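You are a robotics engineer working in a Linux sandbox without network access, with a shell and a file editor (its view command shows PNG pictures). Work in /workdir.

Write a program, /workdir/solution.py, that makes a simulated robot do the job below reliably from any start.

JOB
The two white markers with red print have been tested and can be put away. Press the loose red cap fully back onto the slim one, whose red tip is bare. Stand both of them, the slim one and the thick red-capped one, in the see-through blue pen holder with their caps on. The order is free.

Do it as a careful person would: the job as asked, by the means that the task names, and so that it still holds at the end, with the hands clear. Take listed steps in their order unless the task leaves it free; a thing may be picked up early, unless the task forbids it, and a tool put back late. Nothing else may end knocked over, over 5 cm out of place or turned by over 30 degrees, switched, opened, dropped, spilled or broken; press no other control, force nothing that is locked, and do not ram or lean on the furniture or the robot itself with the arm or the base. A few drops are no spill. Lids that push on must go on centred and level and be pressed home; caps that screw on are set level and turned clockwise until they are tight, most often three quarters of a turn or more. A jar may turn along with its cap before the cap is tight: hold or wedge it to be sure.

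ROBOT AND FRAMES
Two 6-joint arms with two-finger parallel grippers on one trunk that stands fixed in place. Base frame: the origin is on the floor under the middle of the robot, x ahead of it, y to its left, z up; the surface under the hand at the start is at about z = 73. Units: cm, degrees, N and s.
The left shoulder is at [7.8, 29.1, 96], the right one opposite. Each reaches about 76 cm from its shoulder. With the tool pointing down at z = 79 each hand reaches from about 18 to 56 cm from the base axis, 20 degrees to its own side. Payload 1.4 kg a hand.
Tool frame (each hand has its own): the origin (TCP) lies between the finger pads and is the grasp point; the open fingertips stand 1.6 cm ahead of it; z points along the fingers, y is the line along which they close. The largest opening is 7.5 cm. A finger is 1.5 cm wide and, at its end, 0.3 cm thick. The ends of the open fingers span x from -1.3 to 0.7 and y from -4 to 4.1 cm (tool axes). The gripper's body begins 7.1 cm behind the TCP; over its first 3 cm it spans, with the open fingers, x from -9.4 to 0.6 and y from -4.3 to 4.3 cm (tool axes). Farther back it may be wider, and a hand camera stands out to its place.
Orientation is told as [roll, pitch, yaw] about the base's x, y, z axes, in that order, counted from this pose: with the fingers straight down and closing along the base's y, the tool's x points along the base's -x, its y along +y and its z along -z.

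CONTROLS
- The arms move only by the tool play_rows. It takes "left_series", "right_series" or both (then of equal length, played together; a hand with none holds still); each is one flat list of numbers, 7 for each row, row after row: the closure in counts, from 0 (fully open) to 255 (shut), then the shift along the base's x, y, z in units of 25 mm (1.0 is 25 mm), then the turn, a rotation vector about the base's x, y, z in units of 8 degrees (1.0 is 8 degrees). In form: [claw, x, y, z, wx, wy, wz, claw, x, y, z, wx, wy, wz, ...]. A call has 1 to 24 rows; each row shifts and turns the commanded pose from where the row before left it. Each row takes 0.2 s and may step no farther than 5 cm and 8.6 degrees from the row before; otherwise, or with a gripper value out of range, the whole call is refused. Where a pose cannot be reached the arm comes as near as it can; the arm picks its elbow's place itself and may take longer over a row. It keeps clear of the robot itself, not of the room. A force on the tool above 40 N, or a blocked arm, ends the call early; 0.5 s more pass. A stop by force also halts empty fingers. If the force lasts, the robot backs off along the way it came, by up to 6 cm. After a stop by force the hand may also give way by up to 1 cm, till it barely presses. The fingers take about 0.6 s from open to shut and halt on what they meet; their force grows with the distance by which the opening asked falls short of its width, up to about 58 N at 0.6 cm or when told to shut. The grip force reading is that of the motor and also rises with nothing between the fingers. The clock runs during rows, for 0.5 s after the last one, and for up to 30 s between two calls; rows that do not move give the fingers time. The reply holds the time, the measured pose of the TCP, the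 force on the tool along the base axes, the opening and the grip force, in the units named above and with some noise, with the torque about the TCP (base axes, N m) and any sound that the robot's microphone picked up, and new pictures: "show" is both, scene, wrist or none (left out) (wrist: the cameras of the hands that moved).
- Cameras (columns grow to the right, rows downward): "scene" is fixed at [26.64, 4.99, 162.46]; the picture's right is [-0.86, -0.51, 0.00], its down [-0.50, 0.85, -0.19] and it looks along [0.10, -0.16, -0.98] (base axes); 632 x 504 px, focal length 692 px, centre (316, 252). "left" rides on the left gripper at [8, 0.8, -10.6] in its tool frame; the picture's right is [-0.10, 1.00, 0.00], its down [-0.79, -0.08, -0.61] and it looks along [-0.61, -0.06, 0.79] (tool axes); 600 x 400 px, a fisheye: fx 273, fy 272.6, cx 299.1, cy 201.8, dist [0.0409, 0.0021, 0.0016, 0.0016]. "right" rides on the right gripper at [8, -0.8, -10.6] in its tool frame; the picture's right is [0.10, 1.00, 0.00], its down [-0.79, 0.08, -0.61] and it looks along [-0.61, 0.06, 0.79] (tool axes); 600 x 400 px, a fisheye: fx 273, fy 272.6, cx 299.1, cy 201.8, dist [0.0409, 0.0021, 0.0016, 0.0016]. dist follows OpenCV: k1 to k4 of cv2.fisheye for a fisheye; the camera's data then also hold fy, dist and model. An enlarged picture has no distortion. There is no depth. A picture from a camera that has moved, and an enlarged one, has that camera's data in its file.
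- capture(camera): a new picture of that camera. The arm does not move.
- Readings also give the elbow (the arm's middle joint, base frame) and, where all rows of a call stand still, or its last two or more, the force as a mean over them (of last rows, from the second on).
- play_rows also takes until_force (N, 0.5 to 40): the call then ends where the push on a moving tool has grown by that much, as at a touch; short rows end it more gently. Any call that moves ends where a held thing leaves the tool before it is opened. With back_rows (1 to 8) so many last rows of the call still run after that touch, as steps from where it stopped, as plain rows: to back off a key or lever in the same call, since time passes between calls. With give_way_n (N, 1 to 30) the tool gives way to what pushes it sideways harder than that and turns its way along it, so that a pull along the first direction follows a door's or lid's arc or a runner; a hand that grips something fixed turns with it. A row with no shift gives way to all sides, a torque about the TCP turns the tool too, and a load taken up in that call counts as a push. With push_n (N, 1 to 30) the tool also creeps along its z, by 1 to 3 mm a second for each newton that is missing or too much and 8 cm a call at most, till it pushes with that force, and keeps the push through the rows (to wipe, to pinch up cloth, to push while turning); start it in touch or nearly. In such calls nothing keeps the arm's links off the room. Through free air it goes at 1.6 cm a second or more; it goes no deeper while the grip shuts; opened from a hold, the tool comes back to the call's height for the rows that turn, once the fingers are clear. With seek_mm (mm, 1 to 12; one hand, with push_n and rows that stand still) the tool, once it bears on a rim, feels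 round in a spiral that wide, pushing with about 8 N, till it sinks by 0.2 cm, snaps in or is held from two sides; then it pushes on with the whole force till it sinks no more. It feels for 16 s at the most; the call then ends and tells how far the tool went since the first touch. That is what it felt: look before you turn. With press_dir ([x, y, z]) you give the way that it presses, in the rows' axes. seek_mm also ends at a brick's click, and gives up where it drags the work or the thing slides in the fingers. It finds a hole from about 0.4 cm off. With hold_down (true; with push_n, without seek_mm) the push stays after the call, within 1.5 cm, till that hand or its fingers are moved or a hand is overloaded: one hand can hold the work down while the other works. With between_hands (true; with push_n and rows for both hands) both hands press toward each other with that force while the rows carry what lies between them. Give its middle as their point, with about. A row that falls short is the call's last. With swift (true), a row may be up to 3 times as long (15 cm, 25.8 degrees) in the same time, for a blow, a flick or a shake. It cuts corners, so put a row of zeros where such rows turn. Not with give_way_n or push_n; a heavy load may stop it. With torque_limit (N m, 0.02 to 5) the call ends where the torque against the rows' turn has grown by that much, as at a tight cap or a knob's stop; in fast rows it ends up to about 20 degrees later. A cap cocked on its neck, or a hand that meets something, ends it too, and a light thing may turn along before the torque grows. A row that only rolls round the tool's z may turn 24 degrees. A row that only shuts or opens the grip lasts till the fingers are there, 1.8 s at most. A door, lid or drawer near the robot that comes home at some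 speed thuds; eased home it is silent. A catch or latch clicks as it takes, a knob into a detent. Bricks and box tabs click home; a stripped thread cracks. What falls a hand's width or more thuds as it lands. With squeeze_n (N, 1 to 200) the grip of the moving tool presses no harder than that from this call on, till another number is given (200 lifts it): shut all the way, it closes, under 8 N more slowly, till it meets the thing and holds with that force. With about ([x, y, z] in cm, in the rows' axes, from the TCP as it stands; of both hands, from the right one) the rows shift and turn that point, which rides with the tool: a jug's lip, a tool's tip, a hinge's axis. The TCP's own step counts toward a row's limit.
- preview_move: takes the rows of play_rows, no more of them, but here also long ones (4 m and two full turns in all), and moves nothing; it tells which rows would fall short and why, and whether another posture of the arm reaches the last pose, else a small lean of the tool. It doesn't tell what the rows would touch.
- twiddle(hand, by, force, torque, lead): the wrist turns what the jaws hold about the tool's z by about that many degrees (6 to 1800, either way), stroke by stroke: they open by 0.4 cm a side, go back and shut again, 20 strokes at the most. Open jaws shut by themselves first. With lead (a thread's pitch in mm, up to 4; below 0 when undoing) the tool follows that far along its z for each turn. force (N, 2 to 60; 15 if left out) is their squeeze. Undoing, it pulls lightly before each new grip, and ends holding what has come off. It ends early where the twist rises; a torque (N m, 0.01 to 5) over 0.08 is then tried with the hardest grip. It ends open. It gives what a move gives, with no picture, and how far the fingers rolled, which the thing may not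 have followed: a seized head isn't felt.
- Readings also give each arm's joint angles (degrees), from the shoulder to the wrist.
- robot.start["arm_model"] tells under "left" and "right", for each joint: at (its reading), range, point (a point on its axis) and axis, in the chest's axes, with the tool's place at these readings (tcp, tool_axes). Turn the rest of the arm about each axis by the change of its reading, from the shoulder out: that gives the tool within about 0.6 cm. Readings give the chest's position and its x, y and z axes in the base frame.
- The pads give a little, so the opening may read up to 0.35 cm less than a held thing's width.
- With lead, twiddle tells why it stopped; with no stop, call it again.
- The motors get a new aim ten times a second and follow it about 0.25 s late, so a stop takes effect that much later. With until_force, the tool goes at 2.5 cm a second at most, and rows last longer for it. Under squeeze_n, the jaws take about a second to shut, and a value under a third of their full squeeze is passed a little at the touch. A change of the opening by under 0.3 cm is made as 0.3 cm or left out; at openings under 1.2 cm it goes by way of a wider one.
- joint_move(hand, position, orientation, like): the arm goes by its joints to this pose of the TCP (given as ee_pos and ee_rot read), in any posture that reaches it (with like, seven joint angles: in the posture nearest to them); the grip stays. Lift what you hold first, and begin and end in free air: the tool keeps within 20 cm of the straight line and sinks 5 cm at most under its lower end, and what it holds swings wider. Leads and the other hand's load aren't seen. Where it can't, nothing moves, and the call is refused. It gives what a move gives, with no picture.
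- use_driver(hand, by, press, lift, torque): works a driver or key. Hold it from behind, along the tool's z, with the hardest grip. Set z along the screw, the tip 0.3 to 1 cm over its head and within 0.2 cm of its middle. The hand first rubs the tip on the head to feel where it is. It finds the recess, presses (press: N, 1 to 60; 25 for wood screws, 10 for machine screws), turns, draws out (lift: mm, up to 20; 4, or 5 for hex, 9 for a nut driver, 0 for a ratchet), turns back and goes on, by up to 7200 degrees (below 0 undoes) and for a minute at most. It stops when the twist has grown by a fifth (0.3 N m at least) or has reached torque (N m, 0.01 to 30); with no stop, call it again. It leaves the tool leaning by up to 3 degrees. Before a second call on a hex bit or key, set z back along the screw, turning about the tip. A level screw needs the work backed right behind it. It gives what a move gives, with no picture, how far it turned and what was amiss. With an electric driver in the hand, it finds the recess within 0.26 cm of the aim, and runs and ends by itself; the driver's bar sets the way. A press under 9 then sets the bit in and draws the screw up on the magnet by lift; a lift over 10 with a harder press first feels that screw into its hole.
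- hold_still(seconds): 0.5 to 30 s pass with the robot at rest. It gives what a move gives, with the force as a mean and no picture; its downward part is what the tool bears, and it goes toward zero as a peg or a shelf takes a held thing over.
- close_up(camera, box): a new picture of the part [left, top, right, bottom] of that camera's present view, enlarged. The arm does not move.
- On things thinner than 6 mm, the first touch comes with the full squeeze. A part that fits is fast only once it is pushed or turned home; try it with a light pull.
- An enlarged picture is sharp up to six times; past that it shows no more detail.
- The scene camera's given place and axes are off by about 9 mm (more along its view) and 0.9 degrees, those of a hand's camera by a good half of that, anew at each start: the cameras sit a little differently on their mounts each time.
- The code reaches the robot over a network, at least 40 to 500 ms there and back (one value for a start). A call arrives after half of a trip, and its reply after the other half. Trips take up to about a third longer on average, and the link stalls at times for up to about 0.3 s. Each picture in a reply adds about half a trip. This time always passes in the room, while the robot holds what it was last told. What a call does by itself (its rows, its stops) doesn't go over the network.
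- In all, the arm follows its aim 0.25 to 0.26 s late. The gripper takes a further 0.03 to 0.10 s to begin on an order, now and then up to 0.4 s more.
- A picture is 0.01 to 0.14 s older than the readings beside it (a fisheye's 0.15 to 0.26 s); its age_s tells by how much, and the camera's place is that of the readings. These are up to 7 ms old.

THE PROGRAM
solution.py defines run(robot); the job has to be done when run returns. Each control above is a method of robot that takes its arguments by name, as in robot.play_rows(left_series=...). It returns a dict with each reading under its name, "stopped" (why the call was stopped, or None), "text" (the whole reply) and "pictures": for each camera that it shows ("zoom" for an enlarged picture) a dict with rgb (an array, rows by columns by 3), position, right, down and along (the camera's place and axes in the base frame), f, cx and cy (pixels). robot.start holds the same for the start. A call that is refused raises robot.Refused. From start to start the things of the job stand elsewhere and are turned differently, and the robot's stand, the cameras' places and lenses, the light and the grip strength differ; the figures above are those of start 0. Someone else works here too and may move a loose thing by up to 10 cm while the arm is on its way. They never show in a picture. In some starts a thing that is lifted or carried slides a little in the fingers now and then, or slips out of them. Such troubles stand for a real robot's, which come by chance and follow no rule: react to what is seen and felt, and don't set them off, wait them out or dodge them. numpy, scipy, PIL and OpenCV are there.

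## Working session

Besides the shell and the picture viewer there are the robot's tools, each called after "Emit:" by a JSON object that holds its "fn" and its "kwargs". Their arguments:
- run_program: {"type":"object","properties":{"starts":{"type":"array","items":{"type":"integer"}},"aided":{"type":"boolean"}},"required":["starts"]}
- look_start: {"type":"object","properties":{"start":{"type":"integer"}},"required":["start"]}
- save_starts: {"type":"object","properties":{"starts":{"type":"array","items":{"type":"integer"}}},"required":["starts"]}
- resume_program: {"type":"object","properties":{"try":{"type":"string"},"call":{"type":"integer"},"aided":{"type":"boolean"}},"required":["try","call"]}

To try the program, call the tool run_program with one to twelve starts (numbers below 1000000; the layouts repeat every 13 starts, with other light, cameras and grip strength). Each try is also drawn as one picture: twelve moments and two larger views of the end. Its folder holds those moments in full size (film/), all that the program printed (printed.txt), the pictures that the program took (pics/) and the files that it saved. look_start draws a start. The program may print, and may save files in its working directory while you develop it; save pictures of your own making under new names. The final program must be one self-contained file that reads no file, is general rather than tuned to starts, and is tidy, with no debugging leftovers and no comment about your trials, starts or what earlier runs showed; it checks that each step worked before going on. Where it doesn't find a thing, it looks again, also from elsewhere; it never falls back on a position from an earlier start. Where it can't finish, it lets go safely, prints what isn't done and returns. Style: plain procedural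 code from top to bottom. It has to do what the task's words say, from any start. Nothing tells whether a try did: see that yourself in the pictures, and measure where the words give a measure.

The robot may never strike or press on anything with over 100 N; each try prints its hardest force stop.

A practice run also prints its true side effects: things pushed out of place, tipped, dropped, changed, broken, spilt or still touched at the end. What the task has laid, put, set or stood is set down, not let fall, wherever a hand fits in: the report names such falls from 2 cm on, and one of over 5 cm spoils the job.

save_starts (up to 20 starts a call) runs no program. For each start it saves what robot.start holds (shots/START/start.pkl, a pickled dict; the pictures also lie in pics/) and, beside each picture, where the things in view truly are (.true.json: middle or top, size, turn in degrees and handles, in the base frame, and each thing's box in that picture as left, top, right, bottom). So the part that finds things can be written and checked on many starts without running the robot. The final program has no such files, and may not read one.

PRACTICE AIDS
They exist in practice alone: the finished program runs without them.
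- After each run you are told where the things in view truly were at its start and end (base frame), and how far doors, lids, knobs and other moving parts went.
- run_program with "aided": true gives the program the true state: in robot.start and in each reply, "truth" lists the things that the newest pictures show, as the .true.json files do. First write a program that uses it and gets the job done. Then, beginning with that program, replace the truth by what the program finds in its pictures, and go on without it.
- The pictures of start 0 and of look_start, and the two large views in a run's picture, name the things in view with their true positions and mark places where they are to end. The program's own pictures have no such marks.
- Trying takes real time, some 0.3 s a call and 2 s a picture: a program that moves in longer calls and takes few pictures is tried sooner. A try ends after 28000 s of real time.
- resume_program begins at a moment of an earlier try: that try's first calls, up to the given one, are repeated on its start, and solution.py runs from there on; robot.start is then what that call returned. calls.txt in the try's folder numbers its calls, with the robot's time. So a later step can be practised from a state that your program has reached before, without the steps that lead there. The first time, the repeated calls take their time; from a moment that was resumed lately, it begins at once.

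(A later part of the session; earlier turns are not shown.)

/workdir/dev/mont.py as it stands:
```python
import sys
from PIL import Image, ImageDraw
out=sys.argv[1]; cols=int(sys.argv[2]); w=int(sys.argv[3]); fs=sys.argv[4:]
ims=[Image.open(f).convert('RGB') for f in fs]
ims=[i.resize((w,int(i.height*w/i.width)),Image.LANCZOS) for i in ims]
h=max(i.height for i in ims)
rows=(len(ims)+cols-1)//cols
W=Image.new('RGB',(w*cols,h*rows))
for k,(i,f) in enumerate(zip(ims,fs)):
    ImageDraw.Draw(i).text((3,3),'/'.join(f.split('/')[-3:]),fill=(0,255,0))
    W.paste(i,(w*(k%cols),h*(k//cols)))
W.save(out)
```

Emit:
{"fn": "run_program", "kwargs": {"starts": [738,751,752,753,754,755,756,757,758,759,761,762]}}

```text
start 738: the program ran to its end; ended at 315 s after 270 calls; force stops 0; side effects: none; picture: runs/042_start738/film.png
truly, at the start (base frame, cm): red ink permanent marker middle [44.8, 0.4, 73.8], turned 179.0 degrees; pen holder top [54.2, -9.3, 73.4], turned -69.0 degrees; red ink slim permanent marker middle [49.0, -17.3, 73.6], turned 172.0 degrees; slim permanent marker cap middle [34.9, -8.0, 75.1], turned 180.0 degrees; fineliner cap middle [44.8, -13.4, 73.6], turned -39.0 degrees; refillable permanent marker cap middle [46.8, 11.4, 73.8], turned 117.0 degrees; permanent marker cap middle [44.7, -4.7, 73.8], turned 179.0 degrees; fineliner middle [48.1, -9.4, 73.5], turned -39.0 degrees; pen holder middle [54.2, -9.3, 78.4], turned -69.0 degrees; black ink refillable permanent marker middle [51.4, 13.7, 73.8], turned 117.0 degrees; rubber stamp middle [49.0, 27.0, 76.9], turned -160.0 degrees; curled top note middle [63.7, -27.2, 75.9], its own corners [[68.0, -26.7, 79.0], [59.6, -28.8, 79.0], [59.8, -29.6, 73.6], [68.2, -27.5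, 73.6]], 36% lying open; click pen middle [63.0, -26.2, 74.0], turned 104.0 degrees; sticky note pad middle [63.2, -25.2, 73.3], turned -166.0 degrees
truly, at the end (base frame, cm): red ink permanent marker middle [55.2, -11.4, 80.0], turned 83.0 degrees; pen holder top [54.5, -9.0, 73.4], turned -71.0 degrees; red ink slim permanent marker middle [54.4, -7.0, 79.9], turned 100.0 degrees; rubber stamp middle [49.0, 27.0, 76.9], turned -160.0 degrees; fineliner cap middle [44.8, -13.4, 73.6], turned -39.0 degrees; ink pad middle [50.0, 41.0, 73.8], turned 180.0 degrees; refillable permanent marker cap middle [46.8, 11.4, 73.8], turned 117.0 degrees; permanent marker cap middle [55.2, -11.4, 85.2], turned 83.0 degrees; black ink refillable permanent marker middle [51.4, 13.7, 73.8], turned 117.0 degrees; slim permanent marker cap middle [54.3, -7.1, 85.0], turned -135.0 degrees; fineliner middle [48.1, -9.4, 73.5], turned -39.0 degrees; pen holder middle [54.5, -9.0, 78.4], turned -71.0 degrees; marker refill pot middle [50.0, 56.0, 76.5], turned -120.0 degrees; curled top note middle [63.7, -27.2, 75.9], its own corners [[68.0, -26.7, 79.0], [59.6, -28.8, 79.0], [59.8, -29.6, 73.6], [68.2, -27.5, 73.6]], 36% lying open; click pen middle [63.0, -26.2, 74.0], turned 104.0 degrees; sticky note pad middle [63.2, -25.2, 73.3], turned -166.0 degrees
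truly, parts that move: click pen button slides from 0 (shut) to 8 (open) mm: -0 at the start, -0 to -0 on the way, -0 at the end

start 751: the program ran to its end; ended at 307 s after 267 calls; force stops 0; side effects: none; picture: runs/042_start751/film.png
truly, at the start (base frame, cm): red ink permanent marker middle [44.8, 0.4, 73.8], turned 179.0 degrees; pen holder top [54.2, -9.3, 73.4], turned -69.0 degrees; red ink slim permanent marker middle [49.0, -17.3, 73.6], turned 172.0 degrees; fineliner cap middle [44.8, -13.4, 73.6], turned -39.0 degrees; slim permanent marker cap middle [34.9, -8.0, 75.1], turned 180.0 degrees; refillable permanent marker cap middle [46.8, 11.4, 73.8], turned 117.0 degrees; pen holder middle [54.2, -9.3, 78.4], turned -69.0 degrees; permanent marker cap middle [44.7, -4.7, 73.8], turned 179.0 degrees; fineliner middle [48.1, -9.4, 73.5], turned -39.0 degrees; black ink refillable permanent marker middle [51.4, 13.7, 73.8], turned 117.0 degrees; curled top note middle [63.7, -27.2, 75.9], its own corners [[68.0, -26.7, 79.0], [59.6, -28.8, 79.0], [59.8, -29.6, 73.6], [68.2, -27.5, 73.6]], 36% lying open; sticky note pad middle [63.2, -25.2, 73.3], turned -166.0 degrees; click pen middle [63.0, -26.2, 74.0], turned 104.0 degrees; rubber stamp middle [49.0, 27.0, 76.9], turned -160.0 degrees; black ink slim permanent marker middle [68.3, -5.2, 73.7], turned 28.0 degrees; slim permanent marker cap middle [65.9, -0.7, 73.7], turned 28.0 degrees
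truly, at the end (base frame, cm): red ink permanent marker middle [55.5, -11.6, 80.0], turned 91.0 degrees; red ink slim permanent marker middle [54.4, -6.8, 79.9], turned 132.0 degrees; rubber stamp middle [49.0, 27.0, 76.9], turned -160.0 degrees; fineliner cap middle [44.8, -13.4, 73.6], turned -39.0 degrees; ink pad middle [50.0, 41.0, 73.8], turned 180.0 degrees; refillable permanent marker cap middle [46.8, 11.4, 73.8], turned 117.0 degrees; permanent marker cap middle [55.5, -11.6, 85.2], turned 91.0 degrees; black ink refillable permanent marker middle [51.4, 13.7, 73.8], turned 117.0 degrees; slim permanent marker cap middle [54.3, -6.9, 85.0], turned -137.0 degrees; fineliner middle [48.1, -9.4, 73.5], turned -39.0 degrees; pen holder middle [54.6, -9.1, 78.4], turned -71.0 degrees; marker refill pot middle [50.0, 56.0, 76.5], turned -120.0 degrees; curled top note middle [63.7, -27.2, 75.9], its own corners [[68.0, -26.7, 79.0], [59.6, -28.8, 79.0], [59.8, -29.6, 73.6], [68.2, -27.5, 73.6]], 36% lying open; click pen middle [63.0, -26.2, 74.0], turned 104.0 degrees; sticky note pad middle [63.2, -25.2, 73.3], turned -166.0 degrees; block of packing slips middle [64.0, 32.5, 73.5], turned -172.0 degrees
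truly, parts that move: click pen button slides from 0 (shut) to 8 (open) mm: -0 at the start, -0 to -0 on the way, -0 at the end

start 752: the program ran to its end; ended at 337 s after 267 calls; force stops 0; side effects: none; picture: runs/042_start752/film.png
truly, at the start (base frame, cm): red ink permanent marker middle [39.8, 0.4, 73.8], turned 179.0 degrees; pen holder top [49.8, -11.6, 73.4], turned 9.0 degrees; red ink slim permanent marker middle [40.0, -16.6, 73.6], turned 180.0 degrees; ink pad middle [45.0, 41.0, 73.8], turned 180.0 degrees; rubber stamp middle [44.0, 27.0, 76.9], turned -160.0 degrees; marker refill pot middle [45.0, 56.0, 76.5], turned -120.0 degrees; slim permanent marker cap middle [29.9, -8.0, 75.1], turned 180.0 degrees; fineliner cap middle [47.4, -23.4, 73.5], turned 12.0 degrees; fineliner middle [46.3, -18.3, 73.5], turned 12.0 degrees; pen holder middle [49.8, -11.6, 78.4], turned 9.0 degrees; permanent marker cap middle [39.7, -4.7, 73.8], turned 179.0 degrees; mesh pen pot middle [45.5, 69.0, 77.9], turned 180.0 degrees; curled top note middle [58.7, -27.2, 75.9], its own corners [[63.0, -26.7, 79.0], [54.7, -28.8, 79.0], [54.8, -29.6, 73.6], [63.2, -27.5, 73.6]], 36% lying open; click pen middle [58.0, -26.2, 74.0], turned 104.0 degrees; sticky note pad middle [58.2, -25.2, 73.3], turned -166.0 degrees; block of packing slips middle [59.0, 32.5, 73.5], turned -172.0 degrees
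truly, at the end (base frame, cm): red ink permanent marker middle [50.1, -14.1, 80.0], turned 61.0 degrees; pen holder top [49.8, -11.6, 73.4], turned 9.0 degrees; red ink slim permanent marker middle [50.3, -9.3, 79.9], turned 75.0 degrees; rubber stamp middle [44.0, 27.0, 76.9], turned -160.0 degrees; permanent marker cap middle [50.1, -14.1, 85.2], turned 61.0 degrees; fineliner cap middle [47.4, -23.4, 73.5], turned 12.0 degrees; ink pad middle [45.0, 41.0, 73.8], turned 180.0 degrees; refillable permanent marker cap middle [41.8, 11.4, 73.8], turned 117.0 degrees; fineliner middle [46.3, -18.3, 73.5], turned 12.0 degrees; slim permanent marker cap middle [50.3, -9.3, 85.0], turned -132.0 degrees; black ink refillable permanent marker middle [46.4, 13.7, 73.8], turned 117.0 degrees; pen holder middle [49.8, -11.6, 78.4], turned 9.0 degrees; marker refill pot middle [45.0, 56.0, 76.5], turned -120.0 degrees; curled top note middle [58.7, -27.2, 75.9], its own corners [[63.0, -26.7, 79.0], [54.7, -28.8, 79.0], [54.8, -29.6, 73.6], [63.2, -27.5, 73.6]], 36% lying open; click pen middle [58.0, -26.2, 74.0], turned 104.0 degrees; sticky note pad middle [58.2, -25.2, 73.3], turned -166.0 degrees
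truly, parts that move: click pen button slides from 0 (shut) to 8 (open) mm: -0 at the start, -0 to -0 on the way, -0 at the end

start 753: the program ran to its end; ended at 400 s after 265 calls; force stops 0; side effects: none; picture: runs/042_start753/film.png
truly, at the start (base frame, cm): red ink permanent marker middle [49.8, 0.4, 73.8], turned 179.0 degrees; pen holder top [59.5, -10.8, 73.4], turned -28.0 degrees; red ink slim permanent marker middle [50.0, -16.6, 73.6], turned 180.0 degrees; slim permanent marker cap middle [39.9, -8.0, 75.1], turned 180.0 degrees; refillable permanent marker cap middle [51.8, 11.4, 73.8], turned 117.0 degrees; permanent marker cap middle [49.7, -4.7, 73.8], turned 179.0 degrees; black ink refillable permanent marker middle [56.4, 13.7, 73.8], turned 117.0 degrees; fineliner cap middle [55.1, -20.2, 73.6], turned -178.0 degrees; rubber stamp middle [54.0, 27.0, 76.9], turned -160.0 degrees; fineliner middle [54.9, -14.9, 73.5], turned -179.0 degrees; pen holder middle [59.5, -10.8, 78.4], turned -28.0 degrees; curled top note middle [68.7, -27.2, 75.9], its own corners [[73.0, -26.7, 79.0], [64.6, -28.8, 79.0], [64.8, -29.6, 73.6], [73.2, -27.5, 73.6]], 36% lying open; sticky note pad middle [68.2, -25.2, 73.3], turned -166.0 degrees; click pen middle [68.0, -26.2, 74.0], turned 104.0 degrees; slim permanent marker cap middle [70.9, -0.7, 73.7], turned 28.0 degrees
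truly, at the end (base frame, cm): red ink permanent marker middle [62.3, -12.1, 80.0], turned 92.0 degrees; pen holder top [59.6, -10.9, 73.4], turned -28.0 degrees; red ink slim permanent marker middle [58.2, -9.7, 79.9], turned 85.0 degrees; rubber stamp middle [54.0, 27.0, 76.9], turned -160.0 degrees; fineliner cap middle [55.1, -20.2, 73.6], turned -178.0 degrees; refillable permanent marker cap middle [51.8, 11.4, 73.8], turned 117.0 degrees; ink pad middle [55.0, 41.0, 73.8], turned 180.0 degrees; slim permanent marker cap middle [58.3, -9.6, 85.0], turned 81.0 degrees; fineliner middle [54.9, -14.9, 73.5], turned -179.0 degrees; black ink refillable permanent marker middle [56.4, 13.7, 73.8], turned 117.0 degrees; permanent marker cap middle [62.3, -12.0, 85.2], turned 92.0 degrees; pen holder middle [59.6, -10.9, 78.4], turned -28.0 degrees; marker refill pot middle [55.0, 56.0, 76.5], turned -120.0 degrees
truly, parts that move: click pen button slides from 0 (shut) to 8 (open) mm: -0 at the start, -0 to -0 on the way, -0 at the end

start 754: the program ran to its end; ended at 291 s after 219 calls; force stops 0; side effects: none; picture: runs/042_start754/film.png
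truly, at the start (base frame, cm): red ink permanent marker middle [44.8, 0.4, 73.8], turned 179.0 degrees; pen holder top [55.2, -6.3, 73.4], turned -153.0 degrees; red ink slim permanent marker middle [45.0, -16.6, 73.6], turned 180.0 degrees; slim permanent marker cap middle [34.9, -8.0, 75.1], turned 180.0 degrees; refillable permanent marker cap middle [46.8, 11.4, 73.8], turned 117.0 degrees; permanent marker cap middle [44.7, -4.7, 73.8], turned 179.0 degrees; fineliner cap middle [50.1, 2.7, 73.6], turned 56.0 degrees; black ink refillable permanent marker middle [51.4, 13.7, 73.8], turned 117.0 degrees; pen holder middle [55.2, -6.3, 78.4], turned -153.0 degrees; fineliner middle [54.5, -0.2, 73.5], turned 56.0 degrees; rubber stamp middle [49.0, 27.0, 76.9], turned -160.0 degrees; slim permanent marker cap middle [65.9, -0.7, 73.7], turned 28.0 degrees; curled top note middle [63.7, -27.2, 75.9], its own corners [[68.0, -26.7, 79.0], [59.6, -28.8, 79.0], [59.8, -29.6, 73.6], [68.2, -27.5, 73.6]], 36% lying open; click pen middle [63.0, -26.2, 74.0], turned 104.0 degrees; sticky note pad middle [63.2, -25.2, 73.3], turned -166.0 degrees; slim whiteboard marker cap middle [69.3, 3.5, 73.7], turned 20.0 degrees
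truly, at the end (base frame, cm): red ink permanent marker middle [56.5, -8.7, 80.0], turned 86.0 degrees; pen holder top [55.2, -6.3, 73.4], turned -153.0 degrees; red ink slim permanent marker middle [54.8, -4.1, 79.9], turned 104.0 degrees; rubber stamp middle [49.0, 27.0, 76.9], turned -160.0 degrees; ink pad middle [50.0, 41.0, 73.8], turned 180.0 degrees; refillable permanent marker cap middle [46.8, 11.4, 73.8], turned 117.0 degrees; black ink refillable permanent marker middle [51.4, 13.7, 73.8], turned 117.0 degrees; permanent marker cap middle [56.5, -8.7, 85.2], turned 86.0 degrees; slim permanent marker cap middle [54.8, -4.1, 85.0], turned 117.0 degrees; marker refill pot middle [50.0, 56.0, 76.5], turned -120.0 degrees; pen holder middle [55.2, -6.3, 78.4], turned -153.0 degrees; fineliner cap middle [50.1, 2.7, 73.6], turned 56.0 degrees; curled top note middle [63.7, -27.2, 75.9], its own corners [[68.0, -26.7, 79.0], [59.6, -28.8, 79.0], [59.8, -29.6, 73.6], [68.2, -27.5, 73.6]], 36% lying open; click pen middle [63.0, -26.2, 74.0], turned 104.0 degrees; sticky note pad middle [63.2, -25.2, 73.3], turned -166.0 degrees; block of packing slips middle [64.0, 32.5, 73.5], turned -172.0 degrees

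start 755: the program ran to its end; ended at 323 s after 285 calls; force stops 0; side effects: none; picture: runs/042_start755/film.png
truly, at the start (base frame, cm): red ink permanent marker middle [49.8, 10.4, 73.8], turned 179.0 degrees; pen holder top [58.8, -1.6, 73.4], turned 71.0 degrees; red ink slim permanent marker middle [50.0, -6.6, 73.6], turned 180.0 degrees; slim permanent marker cap middle [39.9, 2.0, 75.1], turned 180.0 degrees; pen holder middle [58.8, -1.6, 78.4], turned 71.0 degrees; permanent marker cap middle [49.7, 5.3, 73.8], turned 179.0 degrees; ink pad middle [55.0, 51.0, 73.8], turned 180.0 degrees; marker refill pot middle [55.0, 66.0, 76.5], turned -120.0 degrees; rubber stamp middle [54.0, 37.0, 76.9], turned -160.0 degrees; fineliner middle [63.6, -5.5, 73.5], turned -79.0 degrees; curled top note middle [68.7, -17.2, 75.9], its own corners [[73.0, -16.7, 79.0], [64.7, -18.8, 79.0], [64.8, -19.6, 73.6], [73.2, -17.5, 73.6]], 36% lying open; sticky note pad middle [68.2, -15.2, 73.3], turned -166.0 degrees; click pen middle [68.0, -16.2, 74.0], turned 104.0 degrees; mesh pen pot middle [55.5, 79.0, 77.9], turned 180.0 degrees; fineliner cap middle [68.7, -4.5, 73.6], turned -79.0 degrees; refillable permanent marker cap middle [51.8, 21.4, 73.8], turned 117.0 degrees
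truly, at the end (base frame, cm): red ink permanent marker middle [60.9, -3.0, 80.0], turned 88.0 degrees; pen holder top [58.7, -1.6, 73.4], turned 70.0 degrees; red ink slim permanent marker middle [56.8, -0.7, 79.9], turned 39.0 degrees; refillable permanent marker cap middle [51.8, 21.4, 73.8], turned 117.0 degrees; rubber stamp middle [54.0, 37.0, 76.9], turned -160.0 degrees; black ink refillable permanent marker middle [56.4, 23.7, 73.8], turned 117.0 degrees; ink pad middle [55.0, 51.0, 73.8], turned 180.0 degrees; slim permanent marker cap middle [56.9, -0.7, 85.0], turned 59.0 degrees
truly, parts that move: click pen button slides from 0 (shut) to 8 (open) mm: -0 at the start, -0 to -0 on the way, -0 at the end

start 756: the program ran to its end; ended at 340 s after 269 calls; force stops 0; side effects: none; picture: runs/042_start756/film.png
truly, at the start (base frame, cm): red ink permanent marker middle [39.8, 10.4, 73.8], turned 179.0 degrees; pen holder top [48.6, -3.0, 73.4], turned 45.0 degrees; red ink slim permanent marker middle [40.0, -6.6, 73.6], turned 180.0 degrees; refillable permanent marker cap middle [41.8, 21.4, 73.8], turned 117.0 degrees; permanent marker cap middle [39.7, 5.3, 73.8], turned 179.0 degrees; slim permanent marker cap middle [29.9, 2.0, 75.1], turned 180.0 degrees; black ink refillable permanent marker middle [46.4, 23.7, 73.8], turned 117.0 degrees; pen holder middle [48.6, -3.0, 78.4], turned 45.0 degrees; rubber stamp middle [44.0, 37.0, 76.9], turned -160.0 degrees; fineliner middle [51.1, -8.6, 73.5], turned -106.0 degrees; slim permanent marker cap middle [60.9, 9.3, 73.7], turned 28.0 degrees; slim whiteboard marker cap middle [64.3, 13.5, 73.7], turned 20.0 degrees; black ink slim permanent marker middle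 [63.3, 4.8, 73.7], turned 28.0 degrees; fineliner cap middle [56.2, -10.0, 73.6], turned -106.0 degrees; curled top note middle [58.7, -17.2, 75.9], its own corners [[63.0, -16.7, 79.0], [54.7, -18.8, 79.0], [54.8, -19.6, 73.6], [63.2, -17.5, 73.6]], 36% lying open; black ink slim whiteboard marker middle [66.0, 8.7, 73.7], turned 20.0 degrees
truly, at the end (base frame, cm): red ink permanent marker middle [50.4, -5.1, 80.0], turned 57.0 degrees; pen holder top [48.6, -3.0, 73.4], turned 45.0 degrees; red ink slim permanent marker middle [47.7, -1.1, 79.9], turned 166.0 degrees; refillable permanent marker cap middle [41.8, 21.4, 73.8], turned 117.0 degrees; rubber stamp middle [44.0, 37.0, 76.9], turned -160.0 degrees; black ink refillable permanent marker middle [46.4, 23.7, 73.8], turned 117.0 degrees; permanent marker cap middle [50.5, -5.1, 85.2], turned 57.0 degrees; ink pad middle [45.0, 51.0, 73.8], turned 180.0 degrees; slim permanent marker cap middle [47.6, -1.2, 85.0], turned -113.0 degrees; fineliner middle [51.1, -8.6, 73.5], turned -106.0 degrees; pen holder middle [48.6, -3.0, 78.4], turned 45.0 degrees; curled top note middle [58.7, -17.2, 75.9], its own corners [[63.0, -16.7, 79.0], [54.7, -18.8, 79.0], [54.8, -19.6, 73.6], [63.2, -17.5, 73.6]], 36% lying open; block of packing slips middle [59.0, 42.5, 73.5], turned -172.0 degrees; click pen middle [58.0, -16.2, 74.0], turned 104.0 degrees; sticky note pad middle [58.2, -15.2, 73.3], turned -166.0 degrees; fineliner cap middle [56.2, -10.0, 73.6], turned -106.0 degrees
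truly, parts that move: click pen button slides from 0 (shut) to 8 (open) mm: -0 at the start, -0 to -0 on the way, -0 at the end

start 757: the program ran to its end; ended at 322 s after 227 calls; force stops 0; side effects: none; picture: runs/042_start757/film.png
truly, at the start (base frame, cm): red ink permanent marker middle [39.8, 5.4, 73.8], turned 179.0 degrees; pen holder top [50.2, -4.5, 73.4], turned 12.0 degrees; red ink slim permanent marker middle [40.0, -11.6, 73.6], turned 180.0 degrees; refillable permanent marker cap middle [41.8, 16.4, 73.8], turned 117.0 degrees; black ink refillable permanent marker middle [46.4, 18.7, 73.8], turned 117.0 degrees; permanent marker cap middle [39.7, 0.3, 73.8], turned 179.0 degrees; rubber stamp middle [44.0, 32.0, 76.9], turned -160.0 degrees; slim permanent marker cap middle [29.9, -3.0, 75.1], turned 180.0 degrees; pen holder middle [50.2, -4.5, 78.4], turned 12.0 degrees; slim permanent marker cap middle [60.9, 4.3, 73.7], turned 28.0 degrees; fineliner middle [49.3, -10.6, 73.5], turned -139.0 degrees; slim whiteboard marker cap middle [64.3, 8.5, 73.7], turned 20.0 degrees; black ink slim permanent marker middle [63.3, -0.2, 73.7], turned 28.0 degrees; fineliner cap middle [52.8, -14.5, 73.6], turned -139.0 degrees; gel pen cap middle [68.2, 9.3, 73.6], turned -163.0 degrees; black ink slim whiteboard marker middle [66.0, 3.7, 73.7], turned 20.0 degrees
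truly, at the end (base frame, cm): red ink permanent marker middle [50.6, -7.4, 80.0], turned 102.0 degrees; pen holder top [50.2, -4.5, 73.4], turned 12.0 degrees; red ink slim permanent marker middle [50.0, -2.3, 79.9], turned -31.0 degrees; rubber stamp middle [44.0, 32.0, 76.9], turned -160.0 degrees; refillable permanent marker cap middle [41.8, 16.4, 73.8], turned 117.0 degrees; black ink refillable permanent marker middle [46.4, 18.7, 73.8], turned 117.0 degrees; ink pad middle [45.0, 46.0, 73.8], turned 180.0 degrees; permanent marker cap middle [50.5, -7.3, 85.2], turned 102.0 degrees; fineliner middle [49.3, -10.6, 73.5], turned -139.0 degrees; fineliner cap middle [52.8, -14.5, 73.6], turned -139.0 degrees; slim permanent marker cap middle [50.0, -2.4, 85.0], turned -122.0 degrees; curled top note middle [58.7, -22.2, 75.9], its own corners [[63.0, -21.7, 79.0], [54.7, -23.8, 79.0], [54.8, -24.6, 73.6], [63.2, -22.5, 73.6]], 36% lying open; pen holder middle [50.2, -4.5, 78.4], turned 12.0 degrees; click pen middle [58.0, -21.2, 74.0], turned 104.0 degrees; sticky note pad middle [58.2, -20.2, 73.3], turned -166.0 degrees; block of packing slips middle [59.0, 37.5, 73.5], turned -172.0 degrees
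truly, parts that move: click pen button slides from 0 (shut) to 8 (open) mm: -0 at the start, -0 to -0 on the way, -0 at the end

start 758: the program ran to its end; ended at 277 s after 247 calls; force stops 0; side effects: none; picture: runs/042_start758/film.png
truly, at the start (base frame, cm): red ink permanent marker middle [49.8, 0.4, 73.8], turned 179.0 degrees; pen holder top [59.8, -9.7, 73.4], turned 158.0 degrees; red ink slim permanent marker middle [50.0, -16.6, 73.6], turned 180.0 degrees; slim permanent marker cap middle [39.9, -8.0, 75.1], turned 180.0 degrees; refillable permanent marker cap middle [51.8, 11.4, 73.8], turned 117.0 degrees; permanent marker cap middle [49.7, -4.7, 73.8], turned 179.0 degrees; black ink refillable permanent marker middle [56.4, 13.7, 73.8], turned 117.0 degrees; rubber stamp middle [54.0, 27.0, 76.9], turned -160.0 degrees; pen holder middle [59.8, -9.7, 78.4], turned 158.0 degrees; fineliner cap middle [63.2, 0.0, 73.6], turned 7.0 degrees; fineliner middle [64.0, -5.2, 73.5], turned 7.0 degrees; slim permanent marker cap middle [70.9, -0.7, 73.7], turned 28.0 degrees
truly, at the end (base frame, cm): red ink permanent marker middle [62.1, -11.2, 80.0], turned 86.0 degrees; red ink slim permanent marker middle [58.2, -8.6, 79.9], turned 76.0 degrees; rubber stamp middle [54.0, 27.0, 76.9], turned -160.0 degrees; refillable permanent marker cap middle [51.8, 11.4, 73.8], turned 117.0 degrees; ink pad middle [55.0, 41.0, 73.8], turned 180.0 degrees; slim permanent marker cap middle [58.2, -8.5, 85.0], turned 89.0 degrees; black ink refillable permanent marker middle [56.4, 13.7, 73.8], turned 117.0 degrees; permanent marker cap middle [62.1, -11.2, 85.2], turned 86.0 degrees; pen holder middle [59.8, -9.7, 78.4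], turned 158.0 degrees; marker refill pot middle [55.0, 56.0, 76.5], turned -120.0 degrees
truly, parts that move: click pen button slides from 0 (shut) to 8 (open) mm: -0 at the start, -0 to -0 on the way, -0 at the end

start 759: the program ran to its end; ended at 365 s after 284 calls; force stops 0; side effects: none; picture: runs/042_start759/film.png
truly, at the start (base frame, cm): red ink permanent marker middle [49.8, 0.4, 73.8], turned 179.0 degrees; pen holder top [60.0, -8.1, 73.4], turned 87.0 degrees; red ink slim permanent marker middle [50.0, -16.6, 73.6], turned 180.0 degrees; slim permanent marker cap middle [39.9, -8.0, 75.1], turned 180.0 degrees; permanent marker cap middle [49.7, -4.7, 73.8], turned 179.0 degrees; pen holder middle [60.0, -8.1, 78.4], turned 87.0 degrees; refillable permanent marker cap middle [51.8, 11.4, 73.8], turned 117.0 degrees; fineliner middle [65.6, -10.6, 73.5], turned -64.0 degrees; black ink refillable permanent marker middle [56.4, 13.7, 73.8], turned 117.0 degrees; rubber stamp middle [54.0, 27.0, 76.9], turned -160.0 degrees; curled top note middle [68.7, -27.2, 75.9], its own corners [[73.0, -26.7, 79.0], [64.6, -28.8, 79.0], [64.8, -29.6, 73.6], [73.2, -27.5, 73.6]], 36% lying open; sticky note pad middle [68.2, -25.2, 73.3], turned -166.0 degrees; click pen middle [68.0, -26.2, 74.0], turned 104.0 degrees
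truly, at the end (base frame, cm): red ink permanent marker middle [60.0, -10.8, 80.0], turned 87.0 degrees; pen holder top [60.0, -8.1, 73.4], turned 87.0 degrees; red ink slim permanent marker middle [60.9, -5.7, 79.9], turned 73.0 degrees; rubber stamp middle [54.0, 27.0, 76.9], turned -160.0 degrees; refillable permanent marker cap middle [51.8, 11.4, 73.8], turned 117.0 degrees; ink pad middle [55.0, 41.0, 73.8], turned 180.0 degrees; permanent marker cap middle [60.0, -10.7, 85.2], turned 87.0 degrees; black ink refillable permanent marker middle [56.4, 13.7, 73.8], turned 117.0 degrees; marker refill pot middle [55.0, 56.0, 76.5], turned -120.0 degrees; slim permanent marker cap middle [60.9, -5.6, 85.0], turned 79.0 degrees; pen holder middle [60.0, -8.1, 78.4], turned 87.0 degrees
truly, parts that move: click pen button slides from 0 (shut) to 8 (open) mm: -0 at the start, -0 to -0 on the way, -0 at the end

start 761: the program ran to its end; ended at 328 s after 226 calls; force stops 0; side effects: none; picture: runs/042_start761/film.png
truly, at the start (base frame, cm): red ink permanent marker middle [44.8, 10.4, 73.8], turned 179.0 degrees; pen holder top [56.1, -1.5, 73.4], turned 82.0 degrees; red ink slim permanent marker middle [45.0, -6.6, 73.6], turned 180.0 degrees; slim permanent marker cap middle [34.9, 2.0, 75.1], turned 180.0 degrees; permanent marker cap middle [44.7, 5.3, 73.8], turned 179.0 degrees; pen holder middle [56.1, -1.5, 78.4], turned 82.0 degrees; refillable permanent marker cap middle [46.8, 21.4, 73.8], turned 117.0 degrees; fineliner middle [61.5, -4.4, 73.5], turned -68.0 degrees; black ink refillable permanent marker middle [51.4, 23.7, 73.8], turned 117.0 degrees; curled top note middle [63.7, -17.2, 75.9], its own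 corners [[68.0, -16.7, 79.0], [59.7, -18.8, 79.0], [59.8, -19.6, 73.6], [68.2, -17.5, 73.6]], 36% lying open; sticky note pad middle [63.2, -15.2, 73.3], turned -166.0 degrees; click pen middle [63.0, -16.2, 74.0], turned 104.0 degrees; rubber stamp middle [49.0, 37.0, 76.9], turned -160.0 degrees; fineliner cap middle [66.4, -2.4, 73.6], turned -68.0 degrees; slim permanent marker cap middle [65.9, 9.3, 73.7], turned 28.0 degrees; black ink slim permanent marker middle [68.3, 4.8, 73.7], turned 28.0 degrees
truly, at the end (base frame, cm): red ink permanent marker middle [55.8, -4.1, 80.0], turned 55.0 degrees; pen holder top [56.1, -1.5, 73.4], turned 82.0 degrees; red ink slim permanent marker middle [57.0, 0.5, 79.9], turned -25.0 degrees; refillable permanent marker cap middle [46.8, 21.4, 73.8], turned 117.0 degrees; rubber stamp middle [49.0, 37.0, 76.9], turned -160.0 degrees; black ink refillable permanent marker middle [51.4, 23.7, 73.8], turned 117.0 degrees; ink pad middle [50.0, 51.0, 73.8], turned 180.0 degrees; permanent marker cap middle [55.9, -4.1, 85.2], turned 55.0 degrees; slim permanent marker cap middle [57.0, 0.5, 85.0], turned -165.0 degrees; curled top note middle [63.7, -17.2, 75.9], its own corners [[68.0, -16.7, 79.0], [59.7, -18.8, 79.0], [59.8, -19.6, 73.6], [68.2, -17.5, 73.6]], 36% lying open
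truly, parts that move: click pen button slides from 0 (shut) to 8 (open) mm: -0 at the start, -0 to -0 on the way, -0 at the end

start 762: the program ran to its end; ended at 439 s after 333 calls; force stops 0; side effects: none; picture: runs/042_start762/film.png
truly, at the start (base frame, cm): red ink permanent marker middle [44.8, 0.4, 73.8], turned 179.0 degrees; pen holder top [53.9, -10.3, 73.4], turned -23.0 degrees; red ink slim permanent marker middle [45.0, -16.6, 73.6], turned 180.0 degrees; slim permanent marker cap middle [34.9, -8.0, 75.1], turned 180.0 degrees; refillable permanent marker cap middle [46.8, 11.4, 73.8], turned 117.0 degrees; fineliner cap middle [50.3, -20.0, 73.6], turned -174.0 degrees; fineliner middle [49.7, -14.8, 73.5], turned -174.0 degrees; permanent marker cap middle [44.7, -4.7, 73.8], turned 179.0 degrees; pen holder middle [53.9, -10.3, 78.4], turned -23.0 degrees; black ink refillable permanent marker middle [51.4, 13.7, 73.8], turned 117.0 degrees; rubber stamp middle [49.0, 27.0, 76.9], turned -160.0 degrees; curled top note middle [63.7, -27.2, 75.9], its own corners [[68.0, -26.7, 79.0], [59.6, -28.8, 79.0], [59.8, -29.6, 73.6], [68.2, -27.5, 73.6]], 36% lying open; sticky note pad middle [63.2, -25.2, 73.3], turned -166.0 degrees; click pen middle [63.0, -26.2, 74.0], turned 104.0 degrees; slim permanent marker cap middle [65.9, -0.7, 73.7], turned 28.0 degrees; slim whiteboard marker cap middle [69.3, 3.5, 73.7], turned 20.0 degrees
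truly, at the end (base frame, cm): red ink permanent marker middle [56.2, -11.7, 80.0], turned 94.0 degrees; pen holder top [53.7, -10.2, 73.4], turned -25.0 degrees; red ink slim permanent marker middle [52.1, -9.0, 79.9], turned 95.0 degrees; rubber stamp middle [48.9, 27.0, 76.9], turned -160.0 degrees; fineliner cap middle [50.3, -20.0, 73.6], turned -174.0 degrees; ink pad middle [50.0, 41.0, 73.8], turned 180.0 degrees; refillable permanent marker cap middle [46.8, 11.4, 73.8], turned 117.0 degrees; slim permanent marker cap middle [52.1, -8.9, 85.0], turned 85.0 degrees; fineliner middle [49.7, -14.8, 73.5], turned -174.0 degrees; permanent marker cap middle [56.2, -11.6, 85.2], turned 94.0 degrees; black ink refillable permanent marker middle [51.4, 13.7, 73.8], turned 117.0 degrees; pen holder middle [53.7, -10.2, 78.4], turned -25.0 degrees; marker refill pot middle [50.0, 56.0, 76.5], turned -120.0 degrees; curled top note middle [63.7, -27.2, 75.9], its own corners [[68.0, -26.7, 79.0], [59.6, -28.8, 79.0], [59.8, -29.6, 73.6], [68.2, -27.5, 73.6]], 36% lying open; block of packing slips middle [64.0, 32.5, 73.5], turned -172.0 degrees; click pen middle [63.0, -26.2, 74.0], turned 104.0 degrees
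truly, parts that move: click pen button slides from 0 (shut) to 8 (open) mm: -0 at the start, -0 to -0 on the way, -0 at the end
```

View /workdir/runs/042_start762/film.png

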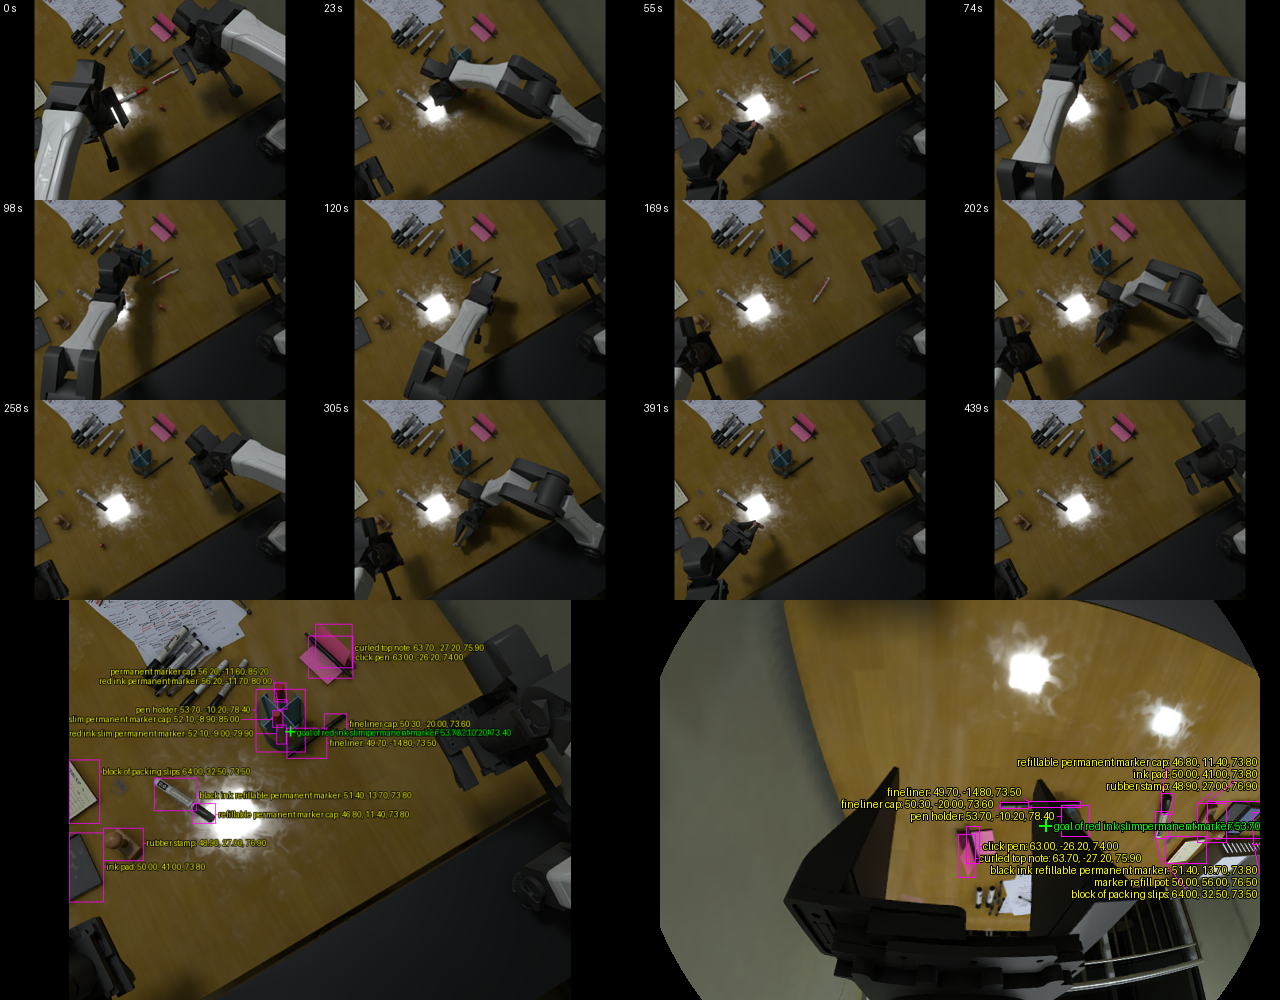

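```bash
cd /workdir && for d in runs/042_*; do echo "$d printed:[$(cat $d/printed.txt)] same:$(cmp -s $d/solution.py solution.py && echo yes)"; done; python3 - <<'E'
import numpy as np
print('factory-capped black slim marker: body to cap', np.hypot(68.3-65.9,-5.2+0.7))
E
ls runs/042_start762/film; head -5 runs/042_start762/calls.txt
```

```text
runs/042_start738 printed:[] same:yes
runs/042_start751 printed:[] same:yes
runs/042_start752 printed:[] same:yes
runs/042_start753 printed:[] same:yes
runs/042_start754 printed:[] same:yes
runs/042_start755 printed:[] same:yes
runs/042_start756 printed:[] same:yes
runs/042_start757 printed:[] same:yes
runs/042_start758 printed:[] same:yes
runs/042_start759 printed:[] same:yes
runs/042_start761 printed:[] same:yes
runs/042_start762 printed:[] same:yes
factory-capped black slim marker: body to cap 5.099999999999996
00_0s.png
01_23s.png
02_55s.png
03_74s.png
04_98s.png
05_120s.png
06_169s.png
07_202s.png
08_258s.png
09_305s.png
10_391s.png
11_439s.png
1 2.3 s play_rows
2 3.8 s play_rows
3 4.0 s capture
4 4.3 s close_up
5 5.5 s close_up
```

```bash
cd /workdir && awk '$2>195 && $2<300' runs/042_start762/calls.txt | tr '\n' ';' | cut -c1-2600; echo; ls runs/042_start762/pics | grep png | tr '\n' ' ' | cut -c1-3500
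```

```text
144 195.6 s play_rows;145 196.6 s play_rows;146 197.5 s play_rows;147 198.4 s play_rows;148 199.3 s play_rows;149 200.4 s play_rows;150 201.3 s play_rows;151 202.2 s play_rows;152 204.4 s play_rows;153 206.5 s play_rows;154 206.7 s close_up;155 208.7 s play_rows;156 212.8 s play_rows;157 213.0 s capture;158 213.5 s close_up;159 214.2 s close_up;160 214.7 s close_up;161 217.7 s play_rows;162 217.9 s close_up;163 220.2 s play_rows;164 220.4 s close_up;165 222.2 s play_rows;166 223.2 s play_rows;167 224.3 s play_rows;168 225.4 s play_rows;169 226.3 s play_rows;170 227.2 s play_rows;171 230.2 s play_rows;172 231.3 s play_rows;173 233.0 s play_rows;174 233.2 s close_up;175 242.3 s play_rows;176 243.6 s play_rows;177 244.5 s play_rows;178 245.6 s play_rows;179 246.5 s play_rows;180 247.4 s play_rows;181 248.3 s play_rows;182 249.2 s play_rows;183 250.3 s play_rows;184 251.5 s play_rows;185 252.8 s play_rows;186 254.5 s play_rows;187 257.8 s play_rows;188 258.0 s capture;189 258.3 s close_up;190 259.0 s close_up;191 259.6 s close_up;192 262.2 s play_rows;193 262.4 s capture;194 262.7 s close_up;195 263.3 s close_up;196 263.8 s close_up;197 264.3 s close_up;198 267.0 s play_rows;199 269.5 s play_rows;200 269.7 s capture;201 272.3 s play_rows;202 274.6 s play_rows;203 274.8 s capture;204 277.3 s play_rows;205 279.4 s play_rows;206 279.6 s close_up;207 281.8 s play_rows;208 282.0 s close_up;209 283.8 s play_rows;210 284.0 s close_up;211 285.7 s play_rows;212 289.0 s play_rows;213 290.1 s play_rows;214 291.9 s play_rows;215 292.1 s close_up;216 295.1 s play_rows;217 299.8 s play_rows;

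000_left.png 000_right.png 000_scene.png 003_scene.png 004_zoom.png 005_zoom.png 006_zoom.png 007_zoom.png 008_zoom.png 011_zoom.png 013_zoom.png 024_zoom.png 028_zoom.png 031_zoom.png 032_zoom.png 034_zoom.png 037_zoom.png 043_zoom.png 047_scene.png 048_zoom.png 049_zoom.png 050_zoom.png 051_zoom.png 054_zoom.png 056_zoom.png 059_zoom.png 063_zoom.png 087_zoom.png 091_scene.png 092_zoom.png 093_zoom.png 094_zoom.png 095_zoom.png 098_zoom.png 100_zoom.png 103_zoom.png 111_zoom.png 115_zoom.png 117_zoom.png 128_zoom.png 147_scene.png 148_zoom.png 149_zoom.png 151_zoom.png 153_zoom.png 163_zoom.png 166_zoom.png 180_zoom.png 183_scene.png 184_zoom.png 185_zoom.png 186_zoom.png 188_zoom.png 190_zoom.png 201_zoom.png 217_scene.png 218_zoom.png 219_zoom.png 220_zoom.png 222_left.png 223_zoom.png 224_zoom.png 225_zoom.png 226_zoom.png 229_left.png 233_left.png 236_zoom.png 238_zoom.png 240_zoom.png 246_zoom.png 249_zoom.png 262_zoom.png 263_zoom.png 266_zoom.png 267_zoom.png 272_zoom.png 273_zoom.png 275_zoom.png 276_zoom.png 281_zoom.png 282_zoom.png 286_zoom.png 287_zoom.png 292_zoom.png 293_zoom.png 297_zoom.png 298_zoom.png 311_zoom.png 313_zoom.png 315_zoom.png 316_zoom.png 318_zoom.png 320_zoom.png 326_zoom.png 329_scene.png 330_zoom.png 332_zoom.png 334_zoom.png 336_zoom.png 340_zoom.png 360_zoom.png 364_scene.png 365_zoom.png 366_zoom.png 367_zoom.png 368_zoom.png 369_zoom.png 370_zoom.png 371_zoom.png 
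```

```bash
cd /workdir/runs/042_start762/pics && python3 /workdir/dev/mont.py /tmp/m.jpg 4 330 147_scene.png 149_zoom.png 151_zoom.png 153_zoom.png 163_zoom.png 166_zoom.png 180_zoom.png 183_scene.png 185_zoom.png 186_zoom.png 188_zoom.png 190_zoom.png 201_zoom.png 217_scene.png 219_zoom.png 220_zoom.png
```

```text
(no output)
```

View /tmp/m.jpg

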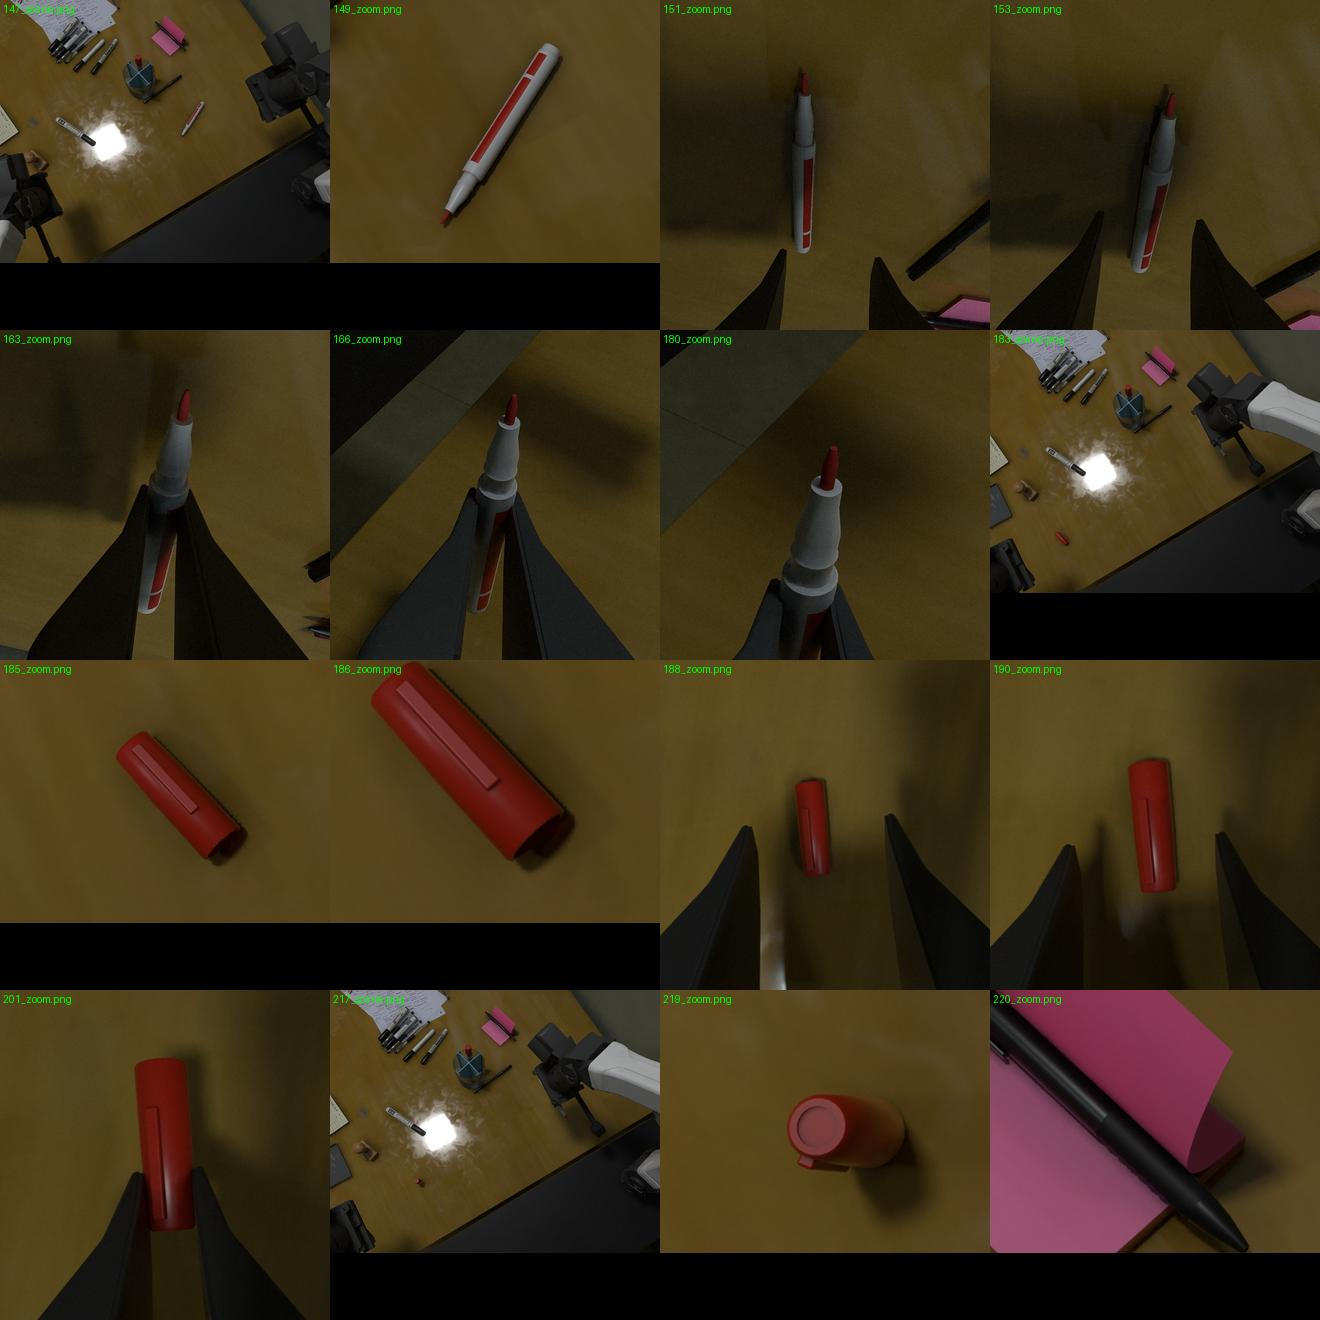

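```bash
cd /workdir && for d in runs/042_*; do echo "$d $(ls $d/pics | grep scene.png | tr '\n' ' ') | hand: $(ls $d/pics | grep -c '\(left\|right\).png')"; done
python3 - <<'E'
import cv2,glob,numpy as np
for tag,starts in (('a',(738,751,752,753,754,755)),('b',(756,757,758,759,761,762))):
    rows=[]
    for s in starts:
        fs=sorted(glob.glob(f'/workdir/runs/042_start{s}/pics/*_scene.png'))[1:]
        ims=[]
        for f in fs[:8]:
            im=cv2.resize(cv2.imread(f),(252,200),interpolation=cv2.INTER_AREA)
            im=np.clip(im*(90/np.median(im[...,2])),0,255).astype(np.uint8)
            cv2.putText(im,f'{s} {f[-13:-10]}',(3,14),0,0.5,(0,255,0),1); ims.append(im)
        ims+=[np.zeros((200,252,3),np.uint8)]*(8-len(ims))
        rows.append(np.hstack(ims))
    cv2.imwrite(f'/tmp/s{tag}.png',np.vstack(rows))
E
```

```text
runs/042_start738 000_scene.png 003_scene.png 049_scene.png 093_scene.png 147_scene.png 257_scene.png 294_scene.png  | hand: 2
runs/042_start751 000_scene.png 003_scene.png 047_scene.png 090_scene.png 142_scene.png 252_scene.png 288_scene.png  | hand: 3
runs/042_start752 000_scene.png 003_scene.png 047_scene.png 090_scene.png 141_scene.png 252_scene.png 288_scene.png  | hand: 2
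runs/042_start753 000_scene.png 003_scene.png 046_scene.png 090_scene.png 143_scene.png 259_scene.png 292_scene.png  | hand: 2
runs/042_start754 000_scene.png 003_scene.png 049_scene.png 090_scene.png 211_scene.png 247_scene.png  | hand: 2
runs/042_start755 000_scene.png 003_scene.png 041_scene.png 089_scene.png 130_scene.png 181_scene.png 279_scene.png 314_scene.png  | hand: 2
runs/042_start756 000_scene.png 003_scene.png 048_scene.png 091_scene.png 144_scene.png 257_scene.png 293_scene.png  | hand: 3
runs/042_start757 000_scene.png 003_scene.png 048_scene.png 092_scene.png 215_scene.png 251_scene.png  | hand: 2
runs/042_start758 000_scene.png 003_scene.png 048_scene.png 091_scene.png 232_scene.png 267_scene.png  | hand: 2
runs/042_start759 000_scene.png 003_scene.png 040_scene.png 087_scene.png 129_scene.png 141_scene.png 272_scene.png 307_scene.png  | hand: 3
runs/042_start761 000_scene.png 003_scene.png 050_scene.png 092_scene.png 210_scene.png 244_scene.png  | hand: 2
runs/042_start762 000_scene.png 003_scene.png 047_scene.png 091_scene.png 147_scene.png 183_scene.png 217_scene.png 329_scene.png 364_scene.png  | hand: 5
```

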